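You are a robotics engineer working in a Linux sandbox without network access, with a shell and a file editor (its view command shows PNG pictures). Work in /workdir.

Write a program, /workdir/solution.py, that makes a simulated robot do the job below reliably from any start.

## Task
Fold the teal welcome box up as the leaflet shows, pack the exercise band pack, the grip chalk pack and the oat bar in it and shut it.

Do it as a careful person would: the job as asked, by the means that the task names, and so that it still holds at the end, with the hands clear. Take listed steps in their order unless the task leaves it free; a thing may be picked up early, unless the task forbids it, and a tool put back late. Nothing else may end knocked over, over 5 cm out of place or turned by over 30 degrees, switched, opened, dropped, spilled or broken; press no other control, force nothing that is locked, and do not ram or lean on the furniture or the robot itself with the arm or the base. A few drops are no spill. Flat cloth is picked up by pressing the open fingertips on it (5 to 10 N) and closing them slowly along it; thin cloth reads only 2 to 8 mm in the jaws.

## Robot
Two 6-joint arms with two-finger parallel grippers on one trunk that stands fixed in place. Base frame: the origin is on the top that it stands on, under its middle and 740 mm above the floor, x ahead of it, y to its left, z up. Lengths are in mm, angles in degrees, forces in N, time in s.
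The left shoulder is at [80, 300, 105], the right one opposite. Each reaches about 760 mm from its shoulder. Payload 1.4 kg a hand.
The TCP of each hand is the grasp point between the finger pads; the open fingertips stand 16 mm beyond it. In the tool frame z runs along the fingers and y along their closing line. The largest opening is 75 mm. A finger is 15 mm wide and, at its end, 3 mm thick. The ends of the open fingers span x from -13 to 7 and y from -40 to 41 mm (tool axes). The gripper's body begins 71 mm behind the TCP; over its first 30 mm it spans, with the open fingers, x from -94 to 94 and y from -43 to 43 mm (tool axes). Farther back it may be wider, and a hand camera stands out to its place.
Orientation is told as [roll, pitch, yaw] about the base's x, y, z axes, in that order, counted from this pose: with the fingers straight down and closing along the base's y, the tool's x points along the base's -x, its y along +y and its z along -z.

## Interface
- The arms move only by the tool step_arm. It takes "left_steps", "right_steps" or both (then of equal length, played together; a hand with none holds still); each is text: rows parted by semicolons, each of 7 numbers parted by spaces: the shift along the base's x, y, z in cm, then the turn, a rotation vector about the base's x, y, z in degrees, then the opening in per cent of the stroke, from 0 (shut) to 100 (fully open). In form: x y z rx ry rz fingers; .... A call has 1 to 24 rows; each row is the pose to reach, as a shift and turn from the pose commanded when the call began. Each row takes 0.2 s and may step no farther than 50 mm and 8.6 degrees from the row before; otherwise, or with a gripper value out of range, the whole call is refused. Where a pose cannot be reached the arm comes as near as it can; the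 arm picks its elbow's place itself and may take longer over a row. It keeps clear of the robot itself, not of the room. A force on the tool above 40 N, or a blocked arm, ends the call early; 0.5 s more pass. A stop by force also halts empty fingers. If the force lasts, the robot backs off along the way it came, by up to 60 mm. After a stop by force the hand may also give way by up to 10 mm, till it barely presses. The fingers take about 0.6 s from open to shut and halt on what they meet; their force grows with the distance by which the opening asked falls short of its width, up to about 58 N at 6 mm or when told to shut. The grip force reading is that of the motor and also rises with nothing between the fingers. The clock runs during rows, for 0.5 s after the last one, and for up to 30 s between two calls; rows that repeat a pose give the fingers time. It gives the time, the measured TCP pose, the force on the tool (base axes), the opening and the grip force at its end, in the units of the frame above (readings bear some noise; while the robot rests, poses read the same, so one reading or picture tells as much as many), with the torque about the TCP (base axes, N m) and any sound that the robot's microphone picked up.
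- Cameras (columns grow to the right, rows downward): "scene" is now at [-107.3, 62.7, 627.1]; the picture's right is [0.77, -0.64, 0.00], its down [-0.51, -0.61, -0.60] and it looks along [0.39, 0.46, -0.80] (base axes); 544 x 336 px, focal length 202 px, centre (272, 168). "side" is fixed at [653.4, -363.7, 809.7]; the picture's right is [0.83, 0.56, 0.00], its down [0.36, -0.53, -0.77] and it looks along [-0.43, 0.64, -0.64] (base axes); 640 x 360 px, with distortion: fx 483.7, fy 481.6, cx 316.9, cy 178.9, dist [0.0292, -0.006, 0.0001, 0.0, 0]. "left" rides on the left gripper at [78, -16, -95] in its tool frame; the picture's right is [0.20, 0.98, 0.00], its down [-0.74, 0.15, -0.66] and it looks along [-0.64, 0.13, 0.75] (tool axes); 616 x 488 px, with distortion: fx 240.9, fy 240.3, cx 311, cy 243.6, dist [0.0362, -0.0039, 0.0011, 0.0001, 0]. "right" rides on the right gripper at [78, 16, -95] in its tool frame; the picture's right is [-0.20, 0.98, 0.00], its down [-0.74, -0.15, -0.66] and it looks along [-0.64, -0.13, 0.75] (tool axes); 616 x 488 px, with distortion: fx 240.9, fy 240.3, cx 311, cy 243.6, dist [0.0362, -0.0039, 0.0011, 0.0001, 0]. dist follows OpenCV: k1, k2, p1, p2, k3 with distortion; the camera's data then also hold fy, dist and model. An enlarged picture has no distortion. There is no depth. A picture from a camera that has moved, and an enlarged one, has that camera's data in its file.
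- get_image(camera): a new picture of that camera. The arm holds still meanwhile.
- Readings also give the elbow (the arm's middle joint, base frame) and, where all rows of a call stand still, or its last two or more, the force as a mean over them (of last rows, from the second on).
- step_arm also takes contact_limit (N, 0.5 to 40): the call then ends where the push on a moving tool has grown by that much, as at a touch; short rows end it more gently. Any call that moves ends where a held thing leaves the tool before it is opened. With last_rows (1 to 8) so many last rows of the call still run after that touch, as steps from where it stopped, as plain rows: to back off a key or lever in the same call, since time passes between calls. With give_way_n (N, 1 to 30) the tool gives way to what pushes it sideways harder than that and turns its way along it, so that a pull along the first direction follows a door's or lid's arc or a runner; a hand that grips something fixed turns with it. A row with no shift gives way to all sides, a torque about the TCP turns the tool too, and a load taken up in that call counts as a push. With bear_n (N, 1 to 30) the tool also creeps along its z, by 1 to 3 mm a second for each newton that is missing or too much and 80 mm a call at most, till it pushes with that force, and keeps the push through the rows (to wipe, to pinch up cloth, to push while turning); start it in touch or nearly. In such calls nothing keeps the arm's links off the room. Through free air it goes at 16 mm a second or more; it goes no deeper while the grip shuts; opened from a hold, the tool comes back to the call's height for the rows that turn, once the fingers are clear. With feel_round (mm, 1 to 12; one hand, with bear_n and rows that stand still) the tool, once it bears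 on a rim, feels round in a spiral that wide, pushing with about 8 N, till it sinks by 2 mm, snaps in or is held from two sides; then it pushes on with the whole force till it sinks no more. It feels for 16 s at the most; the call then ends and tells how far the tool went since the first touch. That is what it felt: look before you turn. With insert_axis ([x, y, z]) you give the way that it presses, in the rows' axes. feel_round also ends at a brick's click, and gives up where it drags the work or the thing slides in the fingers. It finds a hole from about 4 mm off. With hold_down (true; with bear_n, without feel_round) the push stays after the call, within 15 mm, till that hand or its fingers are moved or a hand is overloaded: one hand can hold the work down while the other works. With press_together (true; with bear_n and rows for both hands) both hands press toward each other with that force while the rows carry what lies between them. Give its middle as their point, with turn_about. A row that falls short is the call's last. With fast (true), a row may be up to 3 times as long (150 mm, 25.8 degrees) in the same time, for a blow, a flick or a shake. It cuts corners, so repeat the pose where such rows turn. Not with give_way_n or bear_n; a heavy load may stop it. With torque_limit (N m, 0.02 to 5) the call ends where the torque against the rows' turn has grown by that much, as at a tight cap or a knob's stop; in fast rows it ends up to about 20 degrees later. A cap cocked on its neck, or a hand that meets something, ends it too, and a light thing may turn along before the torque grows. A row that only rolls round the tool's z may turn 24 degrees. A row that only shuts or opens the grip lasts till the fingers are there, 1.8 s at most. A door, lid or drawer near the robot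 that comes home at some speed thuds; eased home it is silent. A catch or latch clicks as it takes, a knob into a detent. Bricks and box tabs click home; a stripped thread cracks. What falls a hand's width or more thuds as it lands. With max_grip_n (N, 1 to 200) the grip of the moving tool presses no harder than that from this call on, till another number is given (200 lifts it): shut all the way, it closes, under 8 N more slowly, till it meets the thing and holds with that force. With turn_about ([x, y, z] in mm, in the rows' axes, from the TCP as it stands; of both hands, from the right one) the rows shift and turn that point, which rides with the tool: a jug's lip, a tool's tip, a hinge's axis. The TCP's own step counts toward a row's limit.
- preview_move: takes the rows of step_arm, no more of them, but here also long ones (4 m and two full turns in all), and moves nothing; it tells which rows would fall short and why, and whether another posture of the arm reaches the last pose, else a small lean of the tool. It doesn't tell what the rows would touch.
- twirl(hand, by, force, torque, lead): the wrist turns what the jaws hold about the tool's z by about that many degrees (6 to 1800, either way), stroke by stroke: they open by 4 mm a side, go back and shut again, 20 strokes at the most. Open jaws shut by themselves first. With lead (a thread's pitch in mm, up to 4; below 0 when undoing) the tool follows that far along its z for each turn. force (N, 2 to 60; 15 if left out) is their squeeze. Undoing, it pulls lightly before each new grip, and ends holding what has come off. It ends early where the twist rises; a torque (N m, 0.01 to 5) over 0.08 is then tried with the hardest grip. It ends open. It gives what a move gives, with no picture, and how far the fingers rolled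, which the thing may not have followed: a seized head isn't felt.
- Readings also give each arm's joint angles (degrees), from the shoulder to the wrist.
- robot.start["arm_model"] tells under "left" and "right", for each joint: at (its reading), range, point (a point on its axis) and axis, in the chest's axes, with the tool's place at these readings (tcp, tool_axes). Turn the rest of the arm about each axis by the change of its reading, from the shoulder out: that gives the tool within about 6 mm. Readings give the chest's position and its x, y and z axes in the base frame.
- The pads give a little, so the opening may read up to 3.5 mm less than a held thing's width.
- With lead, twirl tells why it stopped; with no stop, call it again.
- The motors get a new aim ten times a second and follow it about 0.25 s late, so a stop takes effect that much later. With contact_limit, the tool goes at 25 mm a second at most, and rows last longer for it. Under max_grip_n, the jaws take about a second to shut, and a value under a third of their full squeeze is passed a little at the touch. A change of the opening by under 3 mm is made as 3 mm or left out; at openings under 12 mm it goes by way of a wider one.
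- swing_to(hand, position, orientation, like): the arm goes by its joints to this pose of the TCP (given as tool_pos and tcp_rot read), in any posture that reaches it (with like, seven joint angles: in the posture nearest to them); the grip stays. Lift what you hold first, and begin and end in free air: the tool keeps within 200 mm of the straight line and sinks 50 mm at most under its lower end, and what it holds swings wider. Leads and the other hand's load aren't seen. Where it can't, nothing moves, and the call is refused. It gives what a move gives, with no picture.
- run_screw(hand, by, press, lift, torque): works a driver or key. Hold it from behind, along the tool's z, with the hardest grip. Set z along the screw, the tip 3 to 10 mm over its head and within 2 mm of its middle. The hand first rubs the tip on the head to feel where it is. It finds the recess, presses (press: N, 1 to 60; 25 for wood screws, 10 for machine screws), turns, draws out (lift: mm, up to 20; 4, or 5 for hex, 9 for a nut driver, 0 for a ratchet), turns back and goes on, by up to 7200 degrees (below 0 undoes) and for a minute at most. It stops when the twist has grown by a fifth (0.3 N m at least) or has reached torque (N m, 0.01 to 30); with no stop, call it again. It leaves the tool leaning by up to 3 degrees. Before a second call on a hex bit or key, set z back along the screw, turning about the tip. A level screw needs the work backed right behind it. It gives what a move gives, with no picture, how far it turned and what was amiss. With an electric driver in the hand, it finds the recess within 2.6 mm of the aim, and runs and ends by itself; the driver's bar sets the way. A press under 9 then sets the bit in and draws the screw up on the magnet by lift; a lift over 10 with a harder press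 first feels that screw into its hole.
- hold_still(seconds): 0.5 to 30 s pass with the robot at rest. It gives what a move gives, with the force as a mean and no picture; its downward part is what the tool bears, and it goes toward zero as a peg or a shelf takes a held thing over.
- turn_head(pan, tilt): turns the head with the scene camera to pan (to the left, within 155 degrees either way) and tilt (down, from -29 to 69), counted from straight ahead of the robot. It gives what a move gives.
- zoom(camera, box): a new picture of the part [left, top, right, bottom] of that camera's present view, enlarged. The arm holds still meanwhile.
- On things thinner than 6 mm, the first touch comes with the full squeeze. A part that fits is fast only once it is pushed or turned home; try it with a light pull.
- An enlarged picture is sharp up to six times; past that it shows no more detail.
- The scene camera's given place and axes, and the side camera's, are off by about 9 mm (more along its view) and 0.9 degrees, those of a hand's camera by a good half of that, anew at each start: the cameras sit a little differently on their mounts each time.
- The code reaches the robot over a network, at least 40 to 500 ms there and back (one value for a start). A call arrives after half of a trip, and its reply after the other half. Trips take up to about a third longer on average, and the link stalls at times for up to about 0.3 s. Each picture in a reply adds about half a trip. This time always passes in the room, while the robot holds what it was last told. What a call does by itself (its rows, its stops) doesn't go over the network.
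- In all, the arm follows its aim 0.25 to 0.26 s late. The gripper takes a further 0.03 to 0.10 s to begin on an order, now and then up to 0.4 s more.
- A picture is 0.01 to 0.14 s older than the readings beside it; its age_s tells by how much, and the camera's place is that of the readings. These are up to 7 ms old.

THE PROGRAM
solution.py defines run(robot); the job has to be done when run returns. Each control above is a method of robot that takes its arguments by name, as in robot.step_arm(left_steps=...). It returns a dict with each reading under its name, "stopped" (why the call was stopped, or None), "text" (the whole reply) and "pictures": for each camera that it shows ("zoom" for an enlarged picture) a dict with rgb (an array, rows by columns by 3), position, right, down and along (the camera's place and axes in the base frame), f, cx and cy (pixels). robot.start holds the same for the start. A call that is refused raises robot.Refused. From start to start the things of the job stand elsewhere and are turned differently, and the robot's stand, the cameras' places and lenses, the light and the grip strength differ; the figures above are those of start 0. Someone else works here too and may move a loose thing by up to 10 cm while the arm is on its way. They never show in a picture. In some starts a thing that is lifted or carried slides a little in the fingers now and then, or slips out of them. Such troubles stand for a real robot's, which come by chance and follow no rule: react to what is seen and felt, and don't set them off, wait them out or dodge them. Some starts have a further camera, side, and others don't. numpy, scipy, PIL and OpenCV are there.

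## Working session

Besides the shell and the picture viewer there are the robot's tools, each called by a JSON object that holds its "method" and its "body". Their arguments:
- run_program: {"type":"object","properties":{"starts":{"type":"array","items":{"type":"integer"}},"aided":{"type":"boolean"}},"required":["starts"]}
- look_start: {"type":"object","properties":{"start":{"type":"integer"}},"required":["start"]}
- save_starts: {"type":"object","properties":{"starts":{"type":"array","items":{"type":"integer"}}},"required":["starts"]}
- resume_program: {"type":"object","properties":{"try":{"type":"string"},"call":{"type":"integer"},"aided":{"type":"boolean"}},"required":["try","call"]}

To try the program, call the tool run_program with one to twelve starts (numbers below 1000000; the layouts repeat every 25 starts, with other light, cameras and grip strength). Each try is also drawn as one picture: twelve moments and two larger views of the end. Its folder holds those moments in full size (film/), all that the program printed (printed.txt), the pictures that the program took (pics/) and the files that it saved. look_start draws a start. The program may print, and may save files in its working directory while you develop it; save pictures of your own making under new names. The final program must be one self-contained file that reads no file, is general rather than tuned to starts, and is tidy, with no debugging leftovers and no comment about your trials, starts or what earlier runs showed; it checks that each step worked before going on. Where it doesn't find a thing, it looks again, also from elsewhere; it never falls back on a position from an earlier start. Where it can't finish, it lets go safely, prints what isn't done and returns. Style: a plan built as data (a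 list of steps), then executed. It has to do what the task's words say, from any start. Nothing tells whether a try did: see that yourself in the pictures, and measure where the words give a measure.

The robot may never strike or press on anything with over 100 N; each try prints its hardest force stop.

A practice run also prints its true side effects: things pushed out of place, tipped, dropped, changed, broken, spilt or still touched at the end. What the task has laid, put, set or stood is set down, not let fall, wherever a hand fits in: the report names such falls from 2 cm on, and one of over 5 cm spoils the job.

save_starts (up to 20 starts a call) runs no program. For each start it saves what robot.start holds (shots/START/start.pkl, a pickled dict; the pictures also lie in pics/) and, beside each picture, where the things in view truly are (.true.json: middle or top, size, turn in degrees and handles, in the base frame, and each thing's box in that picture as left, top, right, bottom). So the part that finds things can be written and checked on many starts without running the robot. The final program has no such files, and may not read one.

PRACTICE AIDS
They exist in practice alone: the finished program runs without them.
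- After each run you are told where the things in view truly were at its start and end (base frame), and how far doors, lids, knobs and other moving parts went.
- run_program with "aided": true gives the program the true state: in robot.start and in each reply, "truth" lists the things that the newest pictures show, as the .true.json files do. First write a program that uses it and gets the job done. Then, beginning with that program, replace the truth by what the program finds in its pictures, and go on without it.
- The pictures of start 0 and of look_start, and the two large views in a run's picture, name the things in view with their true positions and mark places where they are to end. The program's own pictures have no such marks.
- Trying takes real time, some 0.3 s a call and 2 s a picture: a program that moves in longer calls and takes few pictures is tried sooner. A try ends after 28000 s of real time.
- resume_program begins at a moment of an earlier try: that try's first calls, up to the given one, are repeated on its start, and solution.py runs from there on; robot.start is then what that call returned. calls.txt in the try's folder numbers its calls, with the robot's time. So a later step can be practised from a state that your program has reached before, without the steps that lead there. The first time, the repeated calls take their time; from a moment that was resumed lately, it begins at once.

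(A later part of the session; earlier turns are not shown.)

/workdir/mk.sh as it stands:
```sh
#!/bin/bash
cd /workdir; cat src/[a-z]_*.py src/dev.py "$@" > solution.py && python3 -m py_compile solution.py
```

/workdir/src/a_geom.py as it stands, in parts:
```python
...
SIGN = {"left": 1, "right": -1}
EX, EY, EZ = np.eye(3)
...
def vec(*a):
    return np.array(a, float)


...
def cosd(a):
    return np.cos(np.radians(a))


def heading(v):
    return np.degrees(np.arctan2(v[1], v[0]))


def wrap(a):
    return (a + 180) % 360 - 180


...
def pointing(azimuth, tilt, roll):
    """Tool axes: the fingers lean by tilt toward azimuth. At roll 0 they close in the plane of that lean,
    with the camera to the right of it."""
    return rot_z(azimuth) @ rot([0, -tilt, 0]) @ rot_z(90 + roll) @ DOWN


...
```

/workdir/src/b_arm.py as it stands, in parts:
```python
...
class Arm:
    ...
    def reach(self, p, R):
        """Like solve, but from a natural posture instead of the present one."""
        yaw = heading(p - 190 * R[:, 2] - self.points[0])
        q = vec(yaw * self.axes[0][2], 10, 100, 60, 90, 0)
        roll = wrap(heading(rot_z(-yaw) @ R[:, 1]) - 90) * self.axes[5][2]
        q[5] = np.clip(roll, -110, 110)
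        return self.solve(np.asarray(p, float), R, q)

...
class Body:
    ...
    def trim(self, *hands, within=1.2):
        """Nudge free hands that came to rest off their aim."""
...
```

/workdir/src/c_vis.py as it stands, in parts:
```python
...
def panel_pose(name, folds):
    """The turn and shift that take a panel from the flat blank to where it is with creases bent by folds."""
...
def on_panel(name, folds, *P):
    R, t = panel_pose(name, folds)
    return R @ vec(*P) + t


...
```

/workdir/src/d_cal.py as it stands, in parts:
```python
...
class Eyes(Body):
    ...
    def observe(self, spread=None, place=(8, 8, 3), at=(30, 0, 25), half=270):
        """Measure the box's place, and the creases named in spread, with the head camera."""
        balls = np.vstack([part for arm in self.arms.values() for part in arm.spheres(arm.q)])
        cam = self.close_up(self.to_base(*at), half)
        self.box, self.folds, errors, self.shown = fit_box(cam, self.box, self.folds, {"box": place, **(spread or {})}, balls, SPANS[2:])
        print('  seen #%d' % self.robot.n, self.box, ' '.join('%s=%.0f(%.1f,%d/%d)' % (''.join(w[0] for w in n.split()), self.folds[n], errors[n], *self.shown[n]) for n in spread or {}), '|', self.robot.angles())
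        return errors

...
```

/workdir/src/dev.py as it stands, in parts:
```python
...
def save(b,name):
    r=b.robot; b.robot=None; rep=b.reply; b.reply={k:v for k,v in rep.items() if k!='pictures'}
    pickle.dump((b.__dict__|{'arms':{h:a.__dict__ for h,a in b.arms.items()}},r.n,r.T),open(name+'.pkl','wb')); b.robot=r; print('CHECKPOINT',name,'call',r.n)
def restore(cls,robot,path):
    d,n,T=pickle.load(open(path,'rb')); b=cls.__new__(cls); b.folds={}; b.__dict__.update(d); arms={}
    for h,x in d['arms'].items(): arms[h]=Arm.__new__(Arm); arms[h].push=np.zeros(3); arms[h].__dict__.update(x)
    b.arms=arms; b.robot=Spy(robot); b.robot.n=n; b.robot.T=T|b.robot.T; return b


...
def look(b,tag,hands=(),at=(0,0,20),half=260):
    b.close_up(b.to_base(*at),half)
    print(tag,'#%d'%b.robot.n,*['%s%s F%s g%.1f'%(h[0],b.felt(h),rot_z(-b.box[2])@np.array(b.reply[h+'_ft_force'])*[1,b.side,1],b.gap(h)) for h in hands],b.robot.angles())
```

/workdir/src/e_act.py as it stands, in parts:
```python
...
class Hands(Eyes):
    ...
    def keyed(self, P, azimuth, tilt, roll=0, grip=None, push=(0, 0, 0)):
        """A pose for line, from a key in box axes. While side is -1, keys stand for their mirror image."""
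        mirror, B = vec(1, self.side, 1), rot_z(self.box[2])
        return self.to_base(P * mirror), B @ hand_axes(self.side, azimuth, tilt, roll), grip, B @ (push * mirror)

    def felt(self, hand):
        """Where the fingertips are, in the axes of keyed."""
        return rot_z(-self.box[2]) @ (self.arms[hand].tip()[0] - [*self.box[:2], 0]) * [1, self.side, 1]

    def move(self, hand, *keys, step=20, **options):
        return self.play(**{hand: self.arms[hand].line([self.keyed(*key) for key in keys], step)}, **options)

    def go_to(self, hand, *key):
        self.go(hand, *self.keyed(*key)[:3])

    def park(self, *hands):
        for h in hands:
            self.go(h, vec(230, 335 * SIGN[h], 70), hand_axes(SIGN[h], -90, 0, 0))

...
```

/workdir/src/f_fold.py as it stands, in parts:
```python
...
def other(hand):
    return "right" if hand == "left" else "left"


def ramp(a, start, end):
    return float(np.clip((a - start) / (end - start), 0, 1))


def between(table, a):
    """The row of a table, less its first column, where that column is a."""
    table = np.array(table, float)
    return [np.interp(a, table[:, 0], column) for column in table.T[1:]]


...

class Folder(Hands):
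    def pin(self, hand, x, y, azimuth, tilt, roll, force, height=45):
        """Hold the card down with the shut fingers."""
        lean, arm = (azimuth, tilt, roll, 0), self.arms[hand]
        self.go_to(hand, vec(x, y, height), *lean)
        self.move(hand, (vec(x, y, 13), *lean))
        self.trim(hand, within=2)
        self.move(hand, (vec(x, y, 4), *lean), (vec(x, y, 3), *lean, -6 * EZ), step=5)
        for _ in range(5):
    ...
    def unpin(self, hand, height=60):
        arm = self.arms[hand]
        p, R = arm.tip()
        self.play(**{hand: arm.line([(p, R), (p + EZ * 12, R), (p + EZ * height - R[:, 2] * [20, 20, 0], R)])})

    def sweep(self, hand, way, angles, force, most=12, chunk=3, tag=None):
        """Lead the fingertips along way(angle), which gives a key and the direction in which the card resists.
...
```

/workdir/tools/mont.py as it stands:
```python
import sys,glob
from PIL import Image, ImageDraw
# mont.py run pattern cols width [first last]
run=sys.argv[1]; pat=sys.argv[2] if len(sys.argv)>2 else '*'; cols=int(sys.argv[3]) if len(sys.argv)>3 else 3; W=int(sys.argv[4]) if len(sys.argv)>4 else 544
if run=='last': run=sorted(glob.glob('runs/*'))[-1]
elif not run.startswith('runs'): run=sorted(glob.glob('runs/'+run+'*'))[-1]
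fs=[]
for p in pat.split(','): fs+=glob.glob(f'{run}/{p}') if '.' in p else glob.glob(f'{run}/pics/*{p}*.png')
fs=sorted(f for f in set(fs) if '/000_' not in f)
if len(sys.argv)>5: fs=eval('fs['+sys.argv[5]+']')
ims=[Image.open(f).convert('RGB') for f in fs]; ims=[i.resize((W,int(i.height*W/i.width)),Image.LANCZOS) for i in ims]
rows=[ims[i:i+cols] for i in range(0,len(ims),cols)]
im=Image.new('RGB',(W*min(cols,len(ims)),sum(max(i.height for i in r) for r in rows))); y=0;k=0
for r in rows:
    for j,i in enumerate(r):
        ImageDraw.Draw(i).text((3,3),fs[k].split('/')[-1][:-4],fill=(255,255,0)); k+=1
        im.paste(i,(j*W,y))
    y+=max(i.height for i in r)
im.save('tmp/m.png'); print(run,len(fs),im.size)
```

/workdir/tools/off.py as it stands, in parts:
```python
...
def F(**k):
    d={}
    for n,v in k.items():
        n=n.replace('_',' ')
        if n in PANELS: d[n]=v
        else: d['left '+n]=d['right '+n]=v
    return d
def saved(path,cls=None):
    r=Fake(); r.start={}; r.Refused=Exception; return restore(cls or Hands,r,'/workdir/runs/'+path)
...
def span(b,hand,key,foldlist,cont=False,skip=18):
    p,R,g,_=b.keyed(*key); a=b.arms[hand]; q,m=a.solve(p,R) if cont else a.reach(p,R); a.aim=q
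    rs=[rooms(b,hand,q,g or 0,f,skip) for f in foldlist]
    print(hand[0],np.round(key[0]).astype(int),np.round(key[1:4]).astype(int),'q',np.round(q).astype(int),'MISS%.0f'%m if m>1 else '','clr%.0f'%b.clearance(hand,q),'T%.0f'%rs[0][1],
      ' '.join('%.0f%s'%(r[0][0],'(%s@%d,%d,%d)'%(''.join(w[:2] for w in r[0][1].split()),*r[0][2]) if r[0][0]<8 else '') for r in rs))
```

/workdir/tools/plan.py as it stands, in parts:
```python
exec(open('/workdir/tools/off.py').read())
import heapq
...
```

```bash
cd /workdir
python3 - <<'E'
p='src/f_fold.py'; s=open(p).read()
s=s.replace('''class Folder(Hands):''','''def leaning(ahead, inward, camera):
    """Azimuth, tilt and roll of fingers that point so many degrees toward +x and -y, with the camera at a heading."""
    azimuth = heading([ahead, -inward])
    return azimuth, np.hypot(ahead, inward), wrap(camera + 90 - azimuth)


def jaw(P, gap, lean, push=(0, 0, 0)):
    """The key that sets the tip of the finger on the -y side at P."""
    across = pointing(*lean)[:, 1]
    return (P + across * np.sign(across[1]) * gap / 2, *lean, gap / 0.75, vec(*push))


class Folder(Hands):''')
s+='''
    def rise_way(self, w, floor=0):
        """The back of the inner finger lifts the free edge of the side's flap."""
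        R, t = panel_pose("left wall", {"left wall": w})
        below = 9 * ramp(w, 35, 80)
        P = R @ vec(0, 207, 0) + t + [0, 2.5, floor - below]
        return jaw(P, 60, leaning(20, 21 * ramp(w, 3, 40) - 1, 180), R @ vec(0, -3.5 * ramp(w, 75, 35), 0)), R @ EZ

    def roll_way(self, a):
        """The inner finger rolls the inner wall over, while the outer finger comes to hold the outer wall."""
        R, t = panel_pose("left inner", {"left wall": 93 - 3 * ramp(a, 60, 120), "left top": a / 2, "left inner": a / 2})
        P = R @ vec(0, 198, 0) + t + [0, 2.5 * max(0, cosd(a)), 0]
        ahead, inward, outer = between([(0, 20, 20, 150), (45, 22, 20, 116), (90, 25, 16, 104), (120, 28, 9, 93), (150, 28, 0, 90), (180, 28, 0, 89)], a)
        return jaw(P, min(70, (outer - P[1]) / cosd(inward)), leaning(ahead, inward, 180)), R @ EZ

    def raise_side(self, hand):
        lean = leaning(20, -1, 180)
        self.go_to(hand, *jaw(vec(0, 222, 30), 60, lean)[:5])
        self.move(hand, jaw(vec(0, 222, 10), 60, lean))
        self.trim(hand)
        self.move(hand, jaw(vec(0, 222, 3), 60, lean), jaw(vec(0, 222, 0), 60, lean, -2 * EZ), step=5)
        floor = self.felt(hand)[2]
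        self.move(hand, jaw(vec(0, 209.5, floor), 60, lean, (0, -4, -2)), step=2.5)
        look(self,'edge',[hand])
        self.sweep(hand, lambda w: self.rise_way(w, floor), np.linspace(4, 92, 20), 1.2, 2.5, 5, tag='rise')

    def roll_side(self, hand):
        self.sweep(hand, self.roll_way, np.linspace(8, 104, 12), 2.5, 5, 3, tag='roll')
        for part in np.linspace(110, 180, 12).reshape(-1, 3):
            self.move(hand, *[(*key[:5], 2.5 * ramp(a, 150, 110) * n) for a in part for key, n in [self.roll_way(a)]])
            look(self,'roll %d'%part[-1],[hand])
'''
open(p,'w').write(s)
E
cat > tmp/t1.py <<'E'
exec(open('tools/off.py').read())
b=saved('042_start0/earsright.pkl',Folder); b.side=-1
r=b.arms['right']; r.aim=r.reach(*b.keyed(vec(0,30,3),-90,28,-90)[:2])[0]; b.side=1
for fw,bw in ((75,67),(88,88)):
  for w in (0,40,92):
    span(b,'left',b.rise_way(w)[0],[{**F(front=fw,back=bw,front_ear=90,back_ear=90)}])
  for a in (45,90,120,150,180):
    span(b,'left',b.roll_way(a)[0],[{**F(front=fw,back=bw,front_ear=90,back_ear=90)}])
E
python3 tmp/t1.py
```

```text
l [  0 239   1] [  3  20 -93] q [ 17 -11 141  34  97  16]  clr26 T18 15
l [  2 211  66] [-45  28 -45] q [  7 -18 133  44  74  10]  clr34 T70 79
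l [  2 116 101] [-45  28 -45] q [ 29 -13 122  46  83  31]  clr82 T106 72
l [ 2 84 85] [-42  30 -48] q [ 36 -10 124  39  87  37]  clr50 T88 52
l [ 2 70 55] [-33  30 -57] q [ 42  -7 127  33  95  40]  clr21 T60 25
l [ 1 68 38] [-18  29 -72] q [ 47  -3 127  33 104  44]  clr7 T49 10
l [ 0 74 23] [  0  28 -90] q [ 51   3 123  38 111  47]  clr-9 T39 4(lefrea@7,16,-22)
l [ 0 84 15] [  0  28 -90] q [ 49   2 126  35 111  45]  clr1 T31 2(lefrea@7,4,-44)
l [  0 239   1] [  3  20 -93] q [ 17 -11 141  34  97  16]  clr26 T18 15
l [  2 211  66] [-45  28 -45] q [  7 -18 133  44  74  10]  clr34 T70 63
l [  2 116 101] [-45  28 -45] q [ 29 -13 122  46  83  31]  clr82 T106 19
l [ 2 84 85] [-42  30 -48] q [ 36 -10 124  39  87  37]  clr50 T88 -0(tu@-93,-61,-68)
l [ 2 70 55] [-33  30 -57] q [ 42  -7 127  33  95  40]  clr21 T60 2(li@-93,-34,-68)
l [ 1 68 38] [-18  29 -72] q [ 47  -3 127  33 104  44]  clr7 T49 5(lewi@-93,25,-68)
l [ 0 74 23] [  0  28 -90] q [ 51   3 123  38 111  47]  clr-9 T39 4(lefrea@7,16,-22)
l [ 0 84 15] [  0  28 -90] q [ 49   2 126  35 111  45]  clr1 T31 2(lebaea@-27,4,-22)
```

```bash
cd /workdir; cat > tmp/t1.py <<'E'
exec(open('tools/off.py').read())
b=saved('042_start0/earsright.pkl',Folder)
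for key in ((vec(0,30,3),-90,28,-90),(vec(0,35,3),-90,36,-90),(vec(0,40,3),-90,15,90),(vec(10,50,3),*leaning(0,20,180)),(vec(-10,45,3),*leaning(10,25,180))):
  b.side=-1; span(b,'right',(*key,0),[F(front=75,back=67,front_ear=90,back_ear=90),F(front=88,back=88,front_ear=90,back_ear=90)]); b.side=1
  for a in (120,150):
    span(b,'left',b.roll_way(a)[0],[])
E
python3 tmp/t1.py
```

```text
r [ 0 30  3] [-90  28 -90] q [ 48   7 122  26  73 -38]  clr165 T19 13 -6(AR@0,0,0)Traceback (most recent call last):
  File "/workdir/tmp/t1.py", line 6, in <module>
    span(b,'left',b.roll_way(a)[0],[])
    ~~~~^^^^^^^^^^^^^^^^^^^^^^^^^^^^^^
  File "<string>", line 42, in span
IndexError: list index out of range
```

```bash
cd /workdir; sed -i 's/roll_way(a)\[0\],\[\])/roll_way(a)[0],[{}])/' tmp/t1.py; python3 tmp/t1.py
```

```text
r [ 0 30  3] [-90  28 -90] q [ 48   7 122  26  73 -38]  clr165 T19 13 -6(AR@0,0,0)
l [ 1 68 38] [-18  29 -72] q [ 47  -3 127  33 104  44]  clr7 T49 46
l [ 0 74 23] [  0  28 -90] q [ 51   3 123  38 111  47]  clr-9 T39 36
r [ 0 35  3] [-90  36 -90] q [ 44   3 130  17  66 -39]  clr20 T17 2(rifrea@7,45,-79) -7(AR@0,0,0)
l [ 1 68 38] [-18  29 -72] q [ 47  -3 127  33 104  44]  clr28 T49 46
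l [ 0 74 23] [  0  28 -90] q [ 51   3 123  38 111  47]  clr20 T39 36
r [ 0 40  3] [-90  15  90] q [ 35   8 125  37  75 116] MISS28 clr-2 T15 -1(ribaea@-28,16,-44) -8(AR@0,0,0)
l [ 1 68 38] [-18  29 -72] q [ 47  -3 127  33 104  44]  clr4 T49 46
l [ 0 74 23] [  0  28 -90] q [ 51   3 123  38 111  47]  clr-2 T39 36
r [10 50  3] [-90  20   0] q [ 37  14 116  35  75  38]  clr52 T22 -1(riwi@-81,-22,-103) -3(AR@0,0,0)
l [ 1 68 38] [-18  29 -72] q [ 47  -3 127  33 104  44]  clr64 T49 46
l [ 0 74 23] [  0  28 -90] q [ 51   3 123  38 111  47]  clr52 T39 36
r [-10  45   3] [-68  27 -22] q [ 41   2 131  19  79  44]  clr43 T19 -1(rifrea@7,-20,-52) -12(AR@0,0,0)
l [ 1 68 38] [-18  29 -72] q [ 47  -3 127  33 104  44]  clr62 T49 46
l [ 0 74 23] [  0  28 -90] q [ 51   3 123  38 111  47]  clr43 T39 36
```

```bash
cd /workdir; cat > exp/e18.py <<'E'
def run(robot):
    b=restore(Folder,robot,'/workdir/runs/042_start0/earsright.pkl')
    h='left'
    b.side=-SIGN[h]; b.pin(other(h),0,35,-90,32,-90,18); b.side=SIGN[h]
    b.raise_side(h); save(b,'risen'); b.roll_side(h)
    k=b.roll_way(180)[0]
    b.move(h,*[(*k[:4],0)]*3); look(b,'shut',[h]); print(b.reply['text'][-200:])
    b.move(h,*[(*k[:4],40)]*3,(k[0]+[-25,0,60],*k[1:4],40)); look(b,'open',[h])
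    b.park(h); look(b,'end',half=150)
E
./mk.sh exp/e18.py
```

```text
(no output)
```

{"method": "resume_program", "body": {"try": "042_start0", "call": 255, "aided": true}}

```text
start 0: the program ran to its end; ended at 471 s after 47 calls; force stops 0; side effects: welcome is still touched; picture: runs/043_start0/film.png
truly, at the start (base frame, mm): teal welcome box middle [217.0, 220.0, 2.0], turned 87.0 degrees; exercise band pack middle [54.0, 572.0, 17.0], turned 91.0 degrees; teal welcome box inside top [213.0, 220.0, 3.0], turned 87.0 degrees; grip chalk pack middle [143.0, 567.0, 17.0], turned 87.0 degrees; oat bar middle [228.0, 563.0, 16.0], turned 84.0 degrees; teal welcome box right front ear middle [304.0, 323.0, 2.0], turned to -0.0 degrees (shut 90.0, open 0.0); teal welcome box front wall middle [299.0, 215.0, 2.0], turned to 0.0 degrees (shut 90.0, open 0.0); teal welcome box right outer wall middle [223.0, 337.0, 2.0], turned to -0.0 degrees (shut 90.0, open 0.0); teal welcome box right wall top middle [225.0, 369.0, 2.0], turned to 0.0 degrees (shut 90.0, open 0.0); teal welcome box right inner wall middle [227.0, 401.0, 2.0], turned to 0.0 degrees (shut 90.0, open 0.0); teal welcome box left front ear middle [292.0, 106.0, 2.0], turned to -0.0 degrees (shut 90.0, open 0.0); teal welcome box right back ear middle [141.0, 333.0, 2.0], turned to 0.0 degrees (shut 90.0, open 0.0); teal welcome box left outer wall middle [210.0, 102.0, 2.0], turned to -0.0 degrees (shut 90.0, open 0.0); teal welcome box back wall middle [133.0, 225.0, 2.0], turned to -0.0 degrees (shut 90.0, open 0.0); teal welcome box left wall top middle [208.0, 70.0, 2.0], turned to 0.0 degrees (shut 90.0, open 0.0); teal welcome box left inner wall middle [206.0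, 38.0, 2.0], turned to 0.0 degrees (shut 90.0, open 0.0)
truly, at the end (base frame, mm): teal welcome box middle [277.0, 3.0, 2.0], turned -88.0 degrees; exercise band pack middle [54.0, 572.0, 17.0], turned 91.0 degrees; teal welcome box inside top [281.0, 4.0, 3.0], turned -88.0 degrees; oat bar middle [228.0, 563.0, 16.0], turned 84.0 degrees; teal welcome box right front ear middle [242.0, -82.0, 34.0], turned to 92.6 degrees (shut 90.0, open 0.0); teal welcome box right back ear middle [324.0, -77.0, 36.0], turned to 95.8 degrees (shut 90.0, open 0.0); teal welcome box right outer wall middle [281.0, -114.0, 2.0], turned to 0.1 degrees (shut 90.0, open 0.0); teal welcome box front wall middle [216.0, 1.0, 29.0], turned to 75.0 degrees (shut 90.0, open 0.0); teal welcome box back wall middle [343.0, 6.0, 28.0], turned to 66.1 degrees (shut 90.0, open 0.0); teal welcome box right wall top middle [283.0, -146.0, 2.0], turned to -0.0 degrees (shut 90.0, open 0.0); teal welcome box left front ear middle [236.0, 87.0, 34.0], turned to 89.4 degrees (shut 90.0, open 0.0); teal welcome box lid middle [375.0, 7.0, 103.0], turned to 0.2 degrees (shut 90.0, open 0.0); teal welcome box left back ear middle [317.0, 91.0, 36.0], turned to 88.3 degrees (shut 90.0, open 0.0); teal welcome box right inner wall middle [284.0, -178.0, 2.0], turned to -0.0 degrees (shut 90.0, open 0.0); teal welcome box right lid wing middle [379.0, -91.0, 103.0], turned to 0.1 degrees (shut 90.0, open 0.0); teal welcome box left outer wall middle [273.0, 109.0, 25.0], turned to 53.2 degrees (shut 90.0, open 0.0)
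truly, parts that move: teal welcome box right front ear turns from 90 (shut) to 0 (open) degrees: -0 at the start, -1.2 to 156.1 on the way, 92.6 at the end; teal welcome box front wall turns from 90 (shut) to 0 (open) degrees: 0 at the start, 0 to 82.1 on the way, 75 at the end; teal welcome box right outer wall turns from 90 (shut) to 0 (open) degrees: -0 at the start, -0 to 0.2 on the way, 0.1 at the end; teal welcome box right wall top turns from 90 (shut) to 0 (open) degrees: 0 at the start, 0 to 0 on the way, -0 at the end; teal welcome box right inner wall turns from 90 (shut) to 0 (open) degrees: 0 at the start, 0 to 0 on the way, -0 at the end; teal welcome box left front ear turns from 90 (shut) to 0 (open) degrees: -0 at the start, -1.2 to 156.2 on the way, 89.4 at the end; teal welcome box right back ear turns from 90 (shut) to 0 (open) degrees: 0 at the start, -1.2 to 160.5 on the way, 95.8 at the end; teal welcome box left outer wall turns from 90 (shut) to 0 (open) degrees: -0 at the start, -0 to 95.4 on the way, 53.2 at the end
93 lfe=93 liw=10 low=13 lwt=11 rbe=96 rfe=93
rise 45 f1.1 lag-1.4 #272 l[  0.2 201.7  76.4] F[-0.3  2.4 -1.9] g59.8 box 281,2,2 y0 t0 bw=67 fw=75 lbe=93 lfe=93 liw=12 low=34 lwt=13 rbe=96 rfe=93
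rise 68 f0.8 lag-0.7 #274 l[  0.3 162.9  98.5] F[-1.3  2.3 -1.1] g59.8 box 281,2,2 y0 t0 bw=67 fw=75 lbe=93 lfe=93 liw=10 low=59 lwt=11 rbe=96 rfe=93
rise 92 f0.7 lag-1.2 #276 l[  3.1 115.1 104.5] F[-2.1  2.4 -2.3] g59.8 box 281,2,2 y0 t0 bw=67 fw=75 lbe=93 lfe=93 liw=7 low=86 lwt=7 rbe=96 rfe=93
CHECKPOINT risen call 276
roll 25 f2.5 lag-4.3 #278 l[ 4.8 91.7 97.6] F[0.7 3.4 2.6] g67.8 box 281,2,2 y0 t0 bw=67 fw=75 lbe=102 lfe=108 liw=12 low=95 lwt=14 rbe=96 rfe=93
roll 51 f1.2 lag0.3 #280 l[ 5.  76.3 84.8] F[-0.7  1.6  3. ] g70.7 box 281,2,2 y0 t0 bw=67 fw=75 lbe=105 lfe=113 liw=14 low=95 lwt=32 rbe=96 rfe=93
roll 77 f1.3 lag2.9 #282 l[ 5.4 65.8 67.9] F[1.5 0.1 3.7] g71.0 box 281,2,2 y0 t0 bw=67 fw=74 lbe=109 lfe=112 liw=14 low=95 lwt=55 rbe=96 rfe=93
roll 104 f2.3 lag4.9 #284 l[ 4.4 63.6 50.7] F[0.5 1.8 3.7] g62.7 box 281,2,2 y0 t0 bw=67 fw=74 lbe=109 lfe=109 liw=34 low=94 lwt=62 rbe=96 rfe=93
roll 104 f3.1 lag4.6 #286 l[ 4.3 64.  50.6] F[-0.5 -0.1  3.5] g62.7 box 281,2,2 y0 t0 bw=67 fw=74 lbe=110 lfe=109 liw=34 low=94 lwt=61 rbe=96 rfe=93
roll 104 f3.9 lag1.2 #288 l[ 4.4 64.9 47.3] F[0.5 0.5 2.8] g62.7 box 281,2,2 y0 t0 bw=67 fw=74 lbe=109 lfe=109 liw=42 low=95 lwt=58 rbe=96 rfe=93
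roll 122 #290 l[ 3.7 63.2 40.1] F[-0.6  1.2  1.5] g49.9 box 281,2,2 y0 t0 bw=66 fw=74 lbe=103 lfe=102 liw=66 low=93 lwt=50 rbe=96 rfe=93
roll 141 #292 l[ 3.5 69.8 36.1] F[-1.7  2.9  6. ] g35.5 box 281,2,2 y0 t0 bw=66 fw=74 lbe=95 lfe=95 liw=94 low=91 lwt=42 rbe=96 rfe=93
roll 160 #294 l[ 4.8 74.8 34. ] F[-2.4  3.3 10.3] g28.2 box 281,2,2 y0 t0 bw=66 fw=74 lbe=89 lfe=89 liw=110 low=89 lwt=36 rbe=96 rfe=93
roll 180 #296 l[ 5.1 77.4 33.3] F[-2.1 -0.3 10.5] g24.3 box 281,2,2 y0 t0 bw=66 fw=75 lbe=89 lfe=90 liw=114 low=90 lwt=36 rbe=96 rfe=93
shut #298 l[ 5.2 77.4 33.8] F[-3.4  0.5 12.3] g24.0 box 281,2,2 y0 t0 bw=66 fw=75 lbe=89 lfe=90 liw=114 low=90 lwt=36 rbe=96 rfe=93
0]
left joints allow a turn about the tool's z of: [170.0, -70.0]
chest position: [-0.1, 0.0, 105.1]
chest axes: [[1.0, 0.0, 0.0003], [0.0, 1.0, 0.0], [-0.0003, 0.0, 1.0]]
head pan, tilt: [-0.1, 57.8]
open #300 l[-21.2  81.7  76.6] F[-0.   1.3 -2.5] g29.1 box 277,3,2 y2 t0 bw=66 fw=75 lbe=88 lfe=89 liw=68 low=66 lwt=34 rbe=96 rfe=93
end #302 box 277,3,2 y2 t0 bw=66 fw=75 lbe=88 lfe=89 liw?=68 low=53 lwt?=34 rbe=96 rfe=93
```

```bash
cd /workdir; python3 tools/mont.py last zoom 4 480
```

```text
runs/043_start0 19 (1920, 1480)
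```

View /workdir/tmp/m.png

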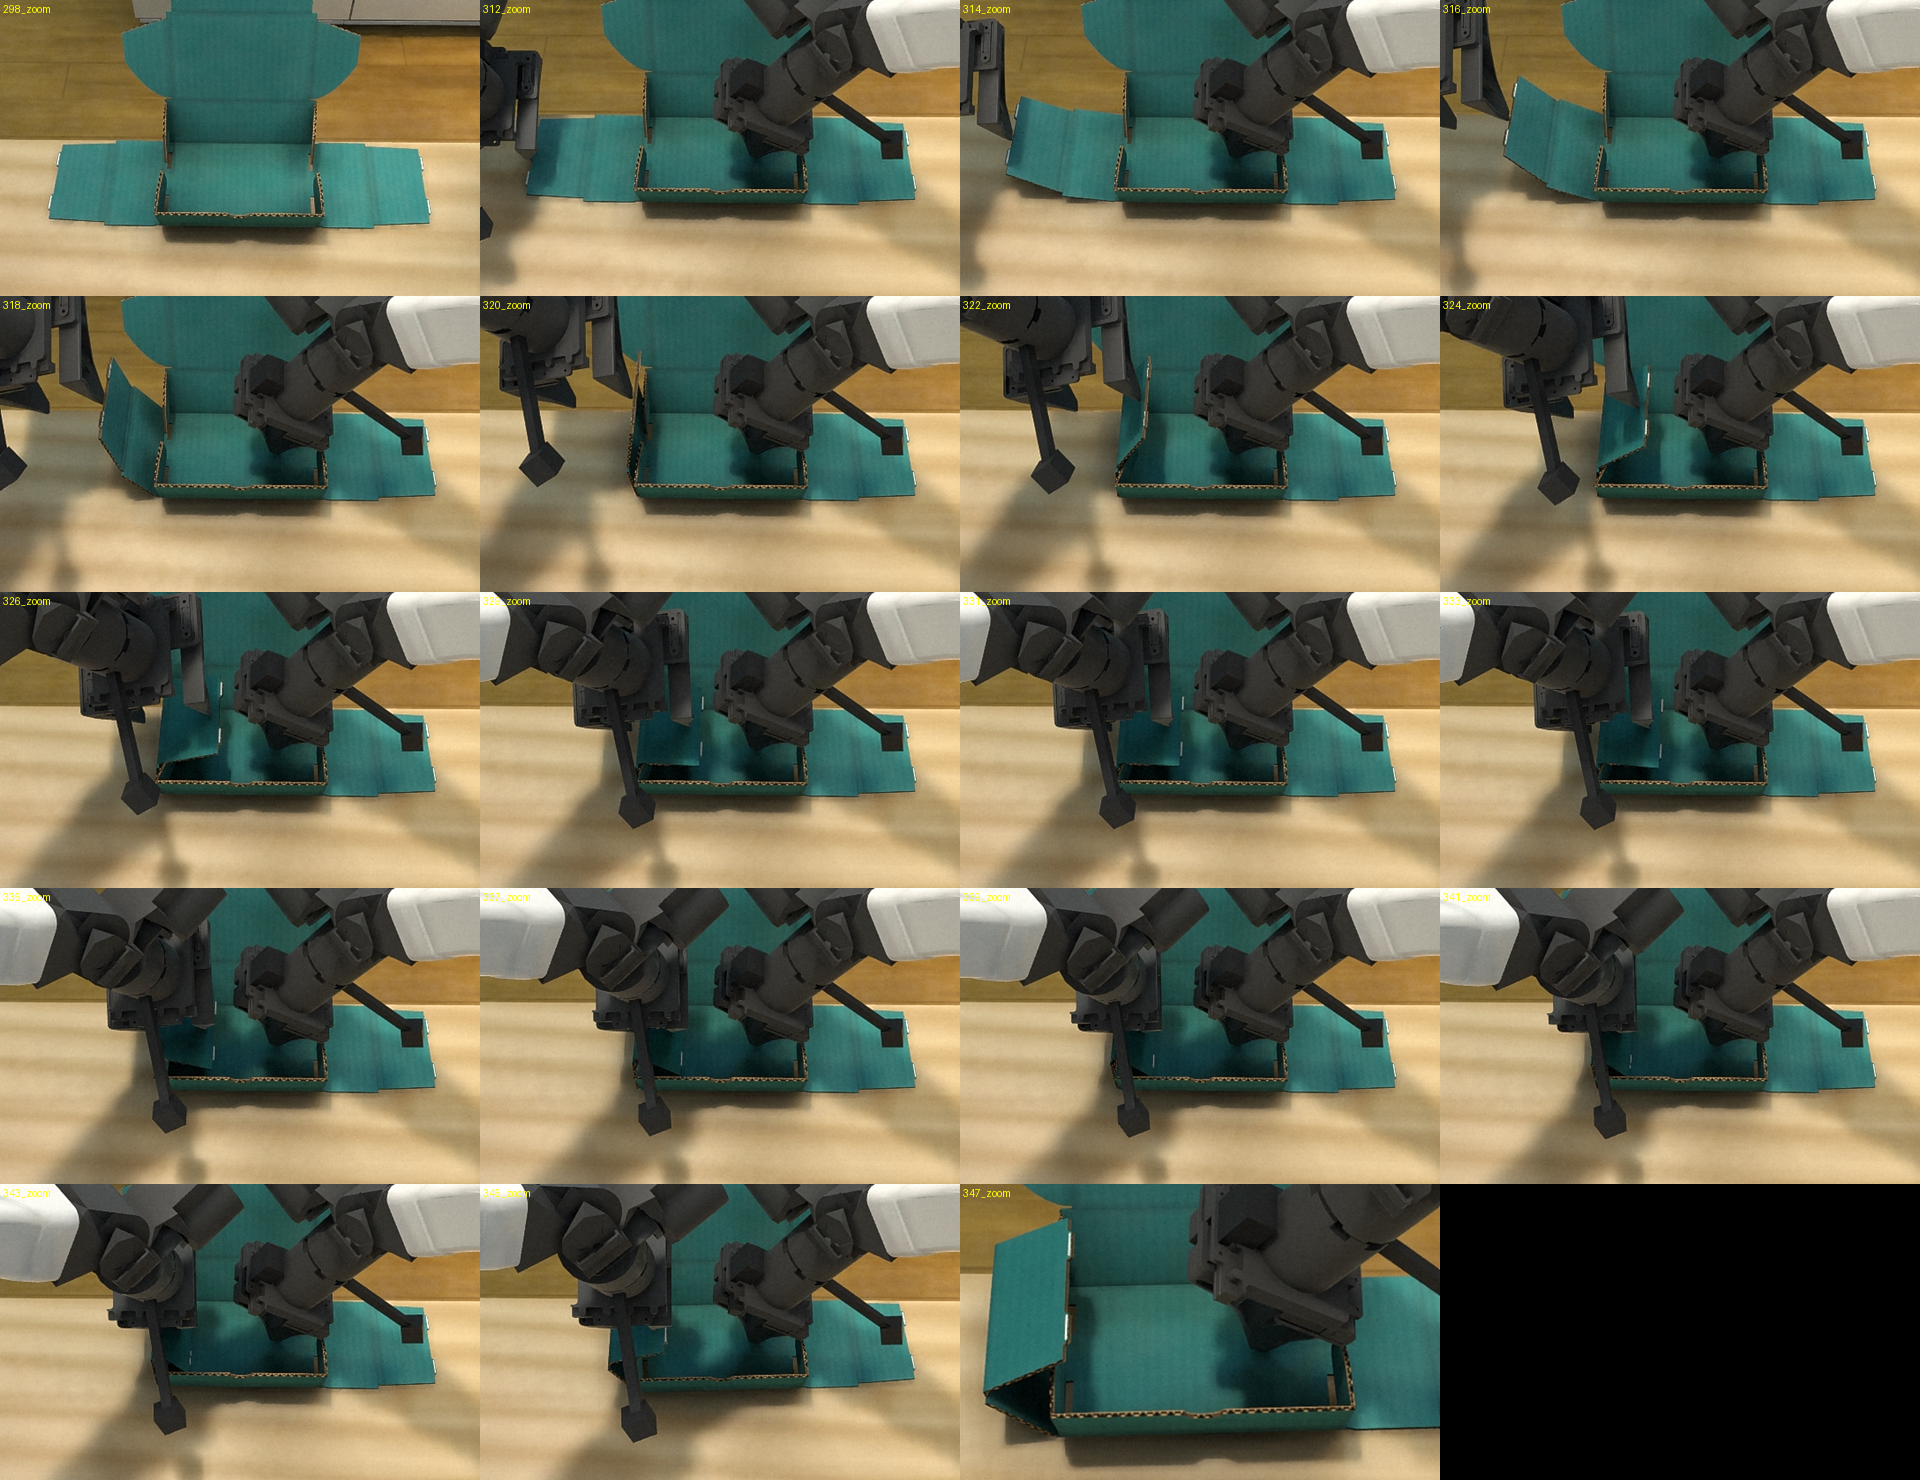

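```bash
cd /workdir
python3 - <<'E'
p='src/f_fold.py'; s=open(p).read()
old=s[s.index('    def roll_way('):s.index('    def raise_side(')]
new='''    def roll_way(self, a):
        """The inner finger rolls the inner wall over, while the outer finger comes to hold the outer wall."""
        top = min(90, 0.62 * a)
        R, t = panel_pose("left inner", {"left wall": 90, "left top": top, "left inner": a - top})
        P = R @ vec(0, 198, 0) + t + [-7 * ramp(a, 0, 80), 2.5 * max(0, cosd(a)), 0]
        ahead, inward, outer = between([(0, 20, 20, 150), (45, 28, 20, 116), (90, 33, 16, 104), (120, 33, 9, 93), (150, 33, 0, 90), (180, 33, 0, 89)], a)
        return jaw(P, min(70, (outer - P[1]) / cosd(inward)), leaning(ahead, inward, 180)), R @ EZ

    def press_ears(self, hand):
        """Stand front and back wall upright: a fingertip on each of their ears draws it in and down."""
        def top(wall, angle):
            folds = {wall: angle, f"left {wall} ear": self.folds[f"{hand} {wall} ear"]}
            return on_panel(f"left {wall} ear", folds, 99.5 if wall == "back" else -99.5, 124.5, 1.5)

        def key(angle, above=0, push=0):
            back, front = (top(wall, max(angle, self.folds[wall])) for wall in ("back", "front"))
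            P = vec(*(back + front)[:2] / 2, max(back[2], front[2]) + above)
            return (P, *leaning(0, 10, 90), (back[0] - front[0] - 4) / 0.75, -push * EZ)

        first = min(self.folds["front"], self.folds["back"])
        self.go_to(hand, *key(first, 30)[:5])
        self.move(hand, key(first, 8))
        self.trim(hand)
        self.move(hand, key(first, 0, 2), step=4)
        look(self,'touch',[hand])
        for a in np.linspace(first, 91, 6)[1:]:
            self.move(hand, *[key(a, 0, 4 + 4 * ramp(a, first, 91))] * 2)
            look(self,'press %d'%a,[hand])
        self.move(hand, key(91, 0, 12))
        self.folds.update(front=91, back=91)

'''
s=s.replace(old,new)
old=s[s.index('    def roll_side('):]
new='''    def roll_half(self, hand):
        self.sweep(hand, self.roll_way, np.linspace(8, 84, 10), 2, 3, 5, tag='roll')

    def roll_home(self, hand):
        for part in np.linspace(92, 180, 15).reshape(-1, 3):
            self.move(hand, *[(*key[:5], 2.5 * ramp(a, 170, 130) * n) for a in part for key, n in [self.roll_way(a)]])
            look(self,'roll %d'%part[-1],[hand])
'''
open(p,'w').write(s.replace(old,new))
E
cat > tmp/t1.py <<'E'
exec(open('tools/off.py').read())
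b=saved('043_start0/risen.pkl',Folder)
U=F(front=91,back=91,front_ear=93,back_ear=93)
for key in ((vec(0,83,45),*leaning(0,10,90),28),(vec(5,83,60),*leaning(0,10,90),80)):
  b.side=-1; span(b,'right',key,[F(front=75,back=67,front_ear=90,back_ear=90),U]); b.side=1
  for a in (84,120,150,180):
    span(b,'left',b.roll_way(a)[0],[U])
E
python3 tmp/t1.py
cat > exp/e18.py <<'E'
def run(robot):
    b=restore(Folder,robot,'/workdir/runs/043_start0/risen.pkl')
    h='left'; o='right'
    b.roll_half(h); b.unpin(o); b.folds.update({'left wall':90,'left top':52,'left inner':32,'right back ear':95})
    b.observe({'front':3,'back':3,'right front ear':4,'right back ear':4,'left wall':4,'left top':8,'left inner':8}); save(b,'half')
    b.side=-1; b.press_ears(o); b.side=1; save(b,'pressed')
    b.roll_home(h)
    k=b.roll_way(180)[0]
    b.move(h,*[(*k[:4],0)]*3); look(b,'shut',[h])
    b.move(h,*[(*k[:4],40)]*3,(k[0]+[-25,0,60],*k[1:4],40)); look(b,'open',[h])
    b.park(h); b.unpin(o); b.park(o); look(b,'end',half=150); save(b,'side1')
E
./mk.sh exp/e18.py
```

```text
r [ 0 83 45] [-90  10 -90] q [ 48   8 108  53  84 -41]  clr93 T65 11 3(AR@0,0,0)
l [-4 72 60] [-27  36 -63] q [ 46 -13 134  27 101  42]  clr42 T63 14
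l [-6 68 36] [-15  34 -75] q [ 51  -7 132  28 109  46]  clr20 T46 11
l [-7 74 21] [  0  33 -90] q [ 54   0 128  34 116  49]  clr3 T36 4(lefrea@7,16,-44)
l [-7 84 15] [  0  33 -90] q [ 53  -1 131  31 116  48]  clr9 T29 1(lefrea@-16,-4,-22)
r [ 5 83 60] [-90  10 -90] q [ 48   8 105  56  84 -42]  clr6 T80 20 -1(li@-51,-46,-44)
l [-4 72 60] [-27  36 -63] q [ 46 -13 134  27 101  42]  clr46 T63 14
l [-6 68 36] [-15  34 -75] q [ 51  -7 132  28 109  46]  clr27 T46 11
l [-7 74 21] [  0  33 -90] q [ 54   0 128  34 116  49]  clr-2 T36 4(lefrea@7,16,-44)
l [-7 84 15] [  0  33 -90] q [ 53  -1 131  31 116  48]  clr6 T29 1(lefrea@-16,-4,-22)
```

```bash
cd /workdir; sed -i 's/leaning(0, 10, 90)/leaning(0, 17, 90)/' src/f_fold.py; ./mk.sh exp/e18.py
```

```text
(no output)
```

{"method": "resume_program", "body": {"try": "043_start0", "call": 276, "aided": true}}

```text
start 0: the program ran to its end; ended at 493 s after 46 calls; force stops 0; side effects: none; picture: runs/044_start0/film.png
truly, at the start (base frame, mm): teal welcome box middle [217.0, 220.0, 2.0], turned 87.0 degrees; exercise band pack middle [54.0, 572.0, 17.0], turned 91.0 degrees; teal welcome box inside top [213.0, 220.0, 3.0], turned 87.0 degrees; grip chalk pack middle [143.0, 567.0, 17.0], turned 87.0 degrees; oat bar middle [228.0, 563.0, 16.0], turned 84.0 degrees; teal welcome box right front ear middle [304.0, 323.0, 2.0], turned to -0.0 degrees (shut 90.0, open 0.0); teal welcome box front wall middle [299.0, 215.0, 2.0], turned to 0.0 degrees (shut 90.0, open 0.0); teal welcome box right outer wall middle [223.0, 337.0, 2.0], turned to -0.0 degrees (shut 90.0, open 0.0); teal welcome box right wall top middle [225.0, 369.0, 2.0], turned to 0.0 degrees (shut 90.0, open 0.0); teal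 welcome box right inner wall middle [227.0, 401.0, 2.0], turned to 0.0 degrees (shut 90.0, open 0.0); teal welcome box left front ear middle [292.0, 106.0, 2.0], turned to -0.0 degrees (shut 90.0, open 0.0); teal welcome box right back ear middle [141.0, 333.0, 2.0], turned to 0.0 degrees (shut 90.0, open 0.0); teal welcome box left outer wall middle [210.0, 102.0, 2.0], turned to -0.0 degrees (shut 90.0, open 0.0); teal welcome box back wall middle [133.0, 225.0, 2.0], turned to -0.0 degrees (shut 90.0, open 0.0); teal welcome box left wall top middle [208.0, 70.0, 2.0], turned to 0.0 degrees (shut 90.0, open 0.0); teal welcome box left inner wall middle [206.0, 38.0, 2.0], turned to 0.0 degrees (shut 90.0, open 0.0)
truly, at the end (base frame, mm): teal welcome box middle [271.0, 4.0, 2.0], turned -83.0 degrees; exercise band pack middle [54.0, 572.0, 17.0], turned 91.0 degrees; teal welcome box inside top [275.0, 5.0, 3.0], turned -83.0 degrees; oat bar middle [228.0, 563.0, 16.0], turned 84.0 degrees; teal welcome box right inner wall middle [292.0, -176.0, 2.0], turned to 0.1 degrees (shut 90.0, open 0.0); teal welcome box right wall top middle [288.0, -144.0, 2.0], turned to 0.1 degrees (shut 90.0, open 0.0); teal welcome box left wall top middle [256.0, 126.0, 52.0], turned to 38.0 degrees (shut 90.0, open 0.0); teal welcome box right outer wall middle [285.0, -112.0, 2.0], turned to 0.2 degrees (shut 90.0, open 0.0); teal welcome box left outer wall middle [258.0, 109.0, 25.0], turned to 54.3 degrees (shut 90.0, open 0.0); teal welcome box left inner wall middle [259.0, 99.0, 67.0], turned to 64.4 degrees (shut 90.0, open 0.0); teal welcome box right front ear middle [241.0, -84.0, 35.0], turned to 92.8 degrees (shut 90.0, open 0.0); teal welcome box left lid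 wing middle [352.0, 113.0, 105.0], turned to 0.0 degrees (shut 90.0, open 0.0); teal welcome box left back ear middle [302.0, 95.0, 36.0], turned to 87.5 degrees (shut 90.0, open 0.0); teal welcome box left front ear middle [221.0, 84.0, 35.0], turned to 88.8 degrees (shut 90.0, open 0.0); welcome box board middle [148.0, 567.0, 4.0], turned 87.0 degrees; teal welcome box right back ear middle [322.0, -72.0, 36.0], turned to 96.0 degrees (shut 90.0, open 0.0)
truly, parts that move: teal welcome box right front ear turns from 90 (shut) to 0 (open) degrees: -0 at the start, -0 to 103.9 on the way, 92.8 at the end; teal welcome box front wall turns from 90 (shut) to 0 (open) degrees: 0 at the start, 0 to 75.1 on the way, 72.3 at the end; teal welcome box right outer wall turns from 90 (shut) to 0 (open) degrees: -0 at the start, -0 to 9.5 on the way, 0.2 at the end; teal welcome box right wall top turns from 90 (shut) to 0 (open) degrees: 0 at the start, 0 to 0.1 on the way, 0.1 at the end; teal welcome box right inner wall turns from 90 (shut) to 0 (open) degrees: 0 at the start, 0 to 0.1 on the way, 0.1 at the end; teal welcome box left front ear turns from 90 (shut) to 0 (open) degrees: -0 at the start, -0 to 113.5 on the way, 88.8 at the end; teal welcome box right back ear turns from 90 (shut) to 0 (open) degrees: 0 at the start, 0 to 105 on the way, 96 at the end; teal welcome box left outer wall turns from 90 (shut) to 0 (open) degrees: -0 at the start, -0 to 95.7 on the way, 54.3 at the end
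74 lbe=110 lfe=110 liw=15 low=95 lwt=62 rbe=96 rfe=93
roll 84 f3.0 lag1.5 #284 l[-0.1 66.8 62.5] F[ 1.8 -0.2  3.4] g69.8 box 281,2,2 y0 t0 bw=67 fw=74 lbe=110 lfe=110 liw=15 low=94 lwt=62 rbe=96 rfe=93
  seen #286 [277.6  -1.3  -1.2] f=74(0.4,60/81) b=68(2.2,0/0) rfe=95(1.1,9/10) rbe=95(4.0,0/0) lw=94(0.6,0/2) lt=52(8.0,7/8) li=32(8.0,0/2) | box 281,2,2 y0 t0 bw=67 fw=74 lbe=110 lfe=110 liw=14 low=94 lwt=64 rbe=96 rfe=93
CHECKPOINT half call 286
touch #293 r[ 1.4 81.8 56.6] F[-0.3 -0.9  2.4] g58.6 box 281,2,2 y0 t0 bw?=67 fw=74 lbe=109 lfe=110 liw=13 low=94 lwt=67 rbe=97 rfe=93
press 72 #295 r[ 2.  78.3 56.5] F[ 2.7 -1.3  4.6] g54.7 box 281,2,2 y0 t0 bw?=67 fw=74 lbe=109 lfe=110 liw=13 low=94 lwt=67 rbe=100 rfe=93
press 77 #297 r[ 2.  78.  55.7] F[ 1.4 -0.4  5.3] g46.7 box 281,2,2 y0 t0 bw?=67 fw=74 lbe=109 lfe=110 liw=13 low=94 lwt=67 rbe=100 rfe=93
press 81 #299 r[ 2.3 77.1 54.6] F[ 1.3 -1.1  9.1] g38.7 box 281,2,2 y0 t0 bw=68 fw=74 lbe=110 lfe=110 liw=13 low=94 lwt=66 rbe=101 rfe=93
press 86 #301 r[ 1.7 76.  52. ] F[-1.1 -1.  11.5] g30.4 box 281,2,2 y0 t0 bw?=68 fw=75 lbe=114 lfe=112 liw=13 low=95 lwt=65 rbe=102 rfe=93
press 91 #303 r[-6.2 85.7 33.5] F[0.5 0.9 4.2] g23.4 box 279,1,2 y-2 t0 bw?=68 fw=74 lbe=114 lfe=114 liw=13 low=95 lwt=65 rbe=98 rfe=98
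CHECKPOINT pressed call 304
roll 104 #306 l[-2.2 66.1 50. ] F[-0.6  2.9  1.4] g62.1 box 279,1,2 y-2 t0 bw?=68 fw=74 lbe=114 lfe=112 liw=41 low=96 lwt=58 rbe=98 rfe=98
roll 123 #308 l[-3.4 64.1 39.6] F[-1.7  2.6  4.5] g49.6 box 278,3,2 y-3 t0 bw=69 fw=74 lbe=109 lfe=111 liw=70 low=96 lwt=47 rbe=99 rfe=96
STOP call 309 stopped in row 3 (left hand): the held thing left the tool; the commanded pose is now the 
roll 142 #310 l[-4.  69.2 32.4] F[-0.2  2.3  3.2] g36.5 box 278,1,2 y-3 t0 bw=70 fw=74 lbe=98 lfe=98 liw=101 low=92 lwt=37 rbe=101 rfe=98
roll 161 #312 l[-1.  71.2 31.6] F[-1.9 -0.6  8.4] g28.2 box 279,-4,2 y-3 t0 bw?=70 fw=74 lbe=89 lfe=90 liw=112 low=90 lwt=36 rbe=104 rfe=103
roll 180 #314 l[-1.1 71.5 31.8] F[-2.5 -0.8  9.2] g25.0 box 280,-5,2 y-3 t0 bw=70 fw=74 lbe=89 lfe=90 liw=114 low=90 lwt=37 rbe=105 rfe=104
shut #316 l[-0.8 72.  31.9] F[-3.6 -1.  10.3] g25.0 box 280,-5,2 y-4 t0 bw=70 fw=74 lbe=89 lfe=90 liw=114 low=90 lwt=37 rbe=105 rfe=104
open #318 l[-28.4  72.8  75.4] F[ 1.5 -0.5 -2.5] g29.8 box 266,3,6 y5 t3 bw?=70 fw=72 lbe=88 lfe=89 liw=75 low=81 lwt=37 rbe=100 rfe=102 row=3
end #322 box 271,4,2 y7 t0 bw?=69 fw?=72 lbe=88 lfe=89 liw=64 low=54 lwt=38 rbe=96 rfe=93
CHECKPOINT side1 call 322
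```

```bash
cd /workdir; head -c 900 runs/044_start0/printed.txt; python3 tools/mont.py last zoom 5 380 "2:"
```

```text
roll 41 f2.0 lag-0.7 #278 l[ 0.6 84.2 93.3] F[2.2 1.1 3.4] g62.7 box 281,2,2 y0 t0 bw=67 fw=75 lbe=103 lfe=112 liw=14 low=95 lwt=20 rbe=96 rfe=93
roll 84 f1.7 lag5.0 #280 l[ 0.3 66.5 66.1] F[1.  1.2 3.5] g69.8 box 281,2,2 y0 t0 bw=67 fw=74 lbe=110 lfe=111 liw=14 low=95 lwt=58 rbe=96 rfe=93
roll 84 f2.9 lag2.0 #282 l[-0.  66.7 63. ] F[1.  1.  3.3] g69.8 box 281,2,2 y0 t0 bw=67 fw=74 lbe=110 lfe=110 liw=15 low=95 lwt=62 rbe=96 rfe=93
roll 84 f3.0 lag1.5 #284 l[-0.1 66.8 62.5] F[ 1.8 -0.2  3.4] g69.8 box 281,2,2 y0 t0 bw=67 fw=74 lbe=110 lfe=110 liw=15 low=94 lwt=62 rbe=96 rfe=93
  seen #286 [277.6  -1.3  -1.2] f=74(0.4,60/81) b=68(2.2,0/0) rfe=95(1.1,9/10) rbe=95(4.0,0/0) lw=94(0.6,0/2) lt=52(8.0,7/8) li=32(8.0,0/2) | box 281,2,2 y0 t0 bw=67 fw=74 lbe=110 lfe=110 liw=14 low=94 lwt=64 rbe=96 rfe=93
CHECKPOINT half call 286
touch #293 r[ 1.4 81.8 56.6] F[-0.3 -0.9  2.4] g58.6 box 281,2,2 y0 runs/044_start0 18 (1900, 936)
```

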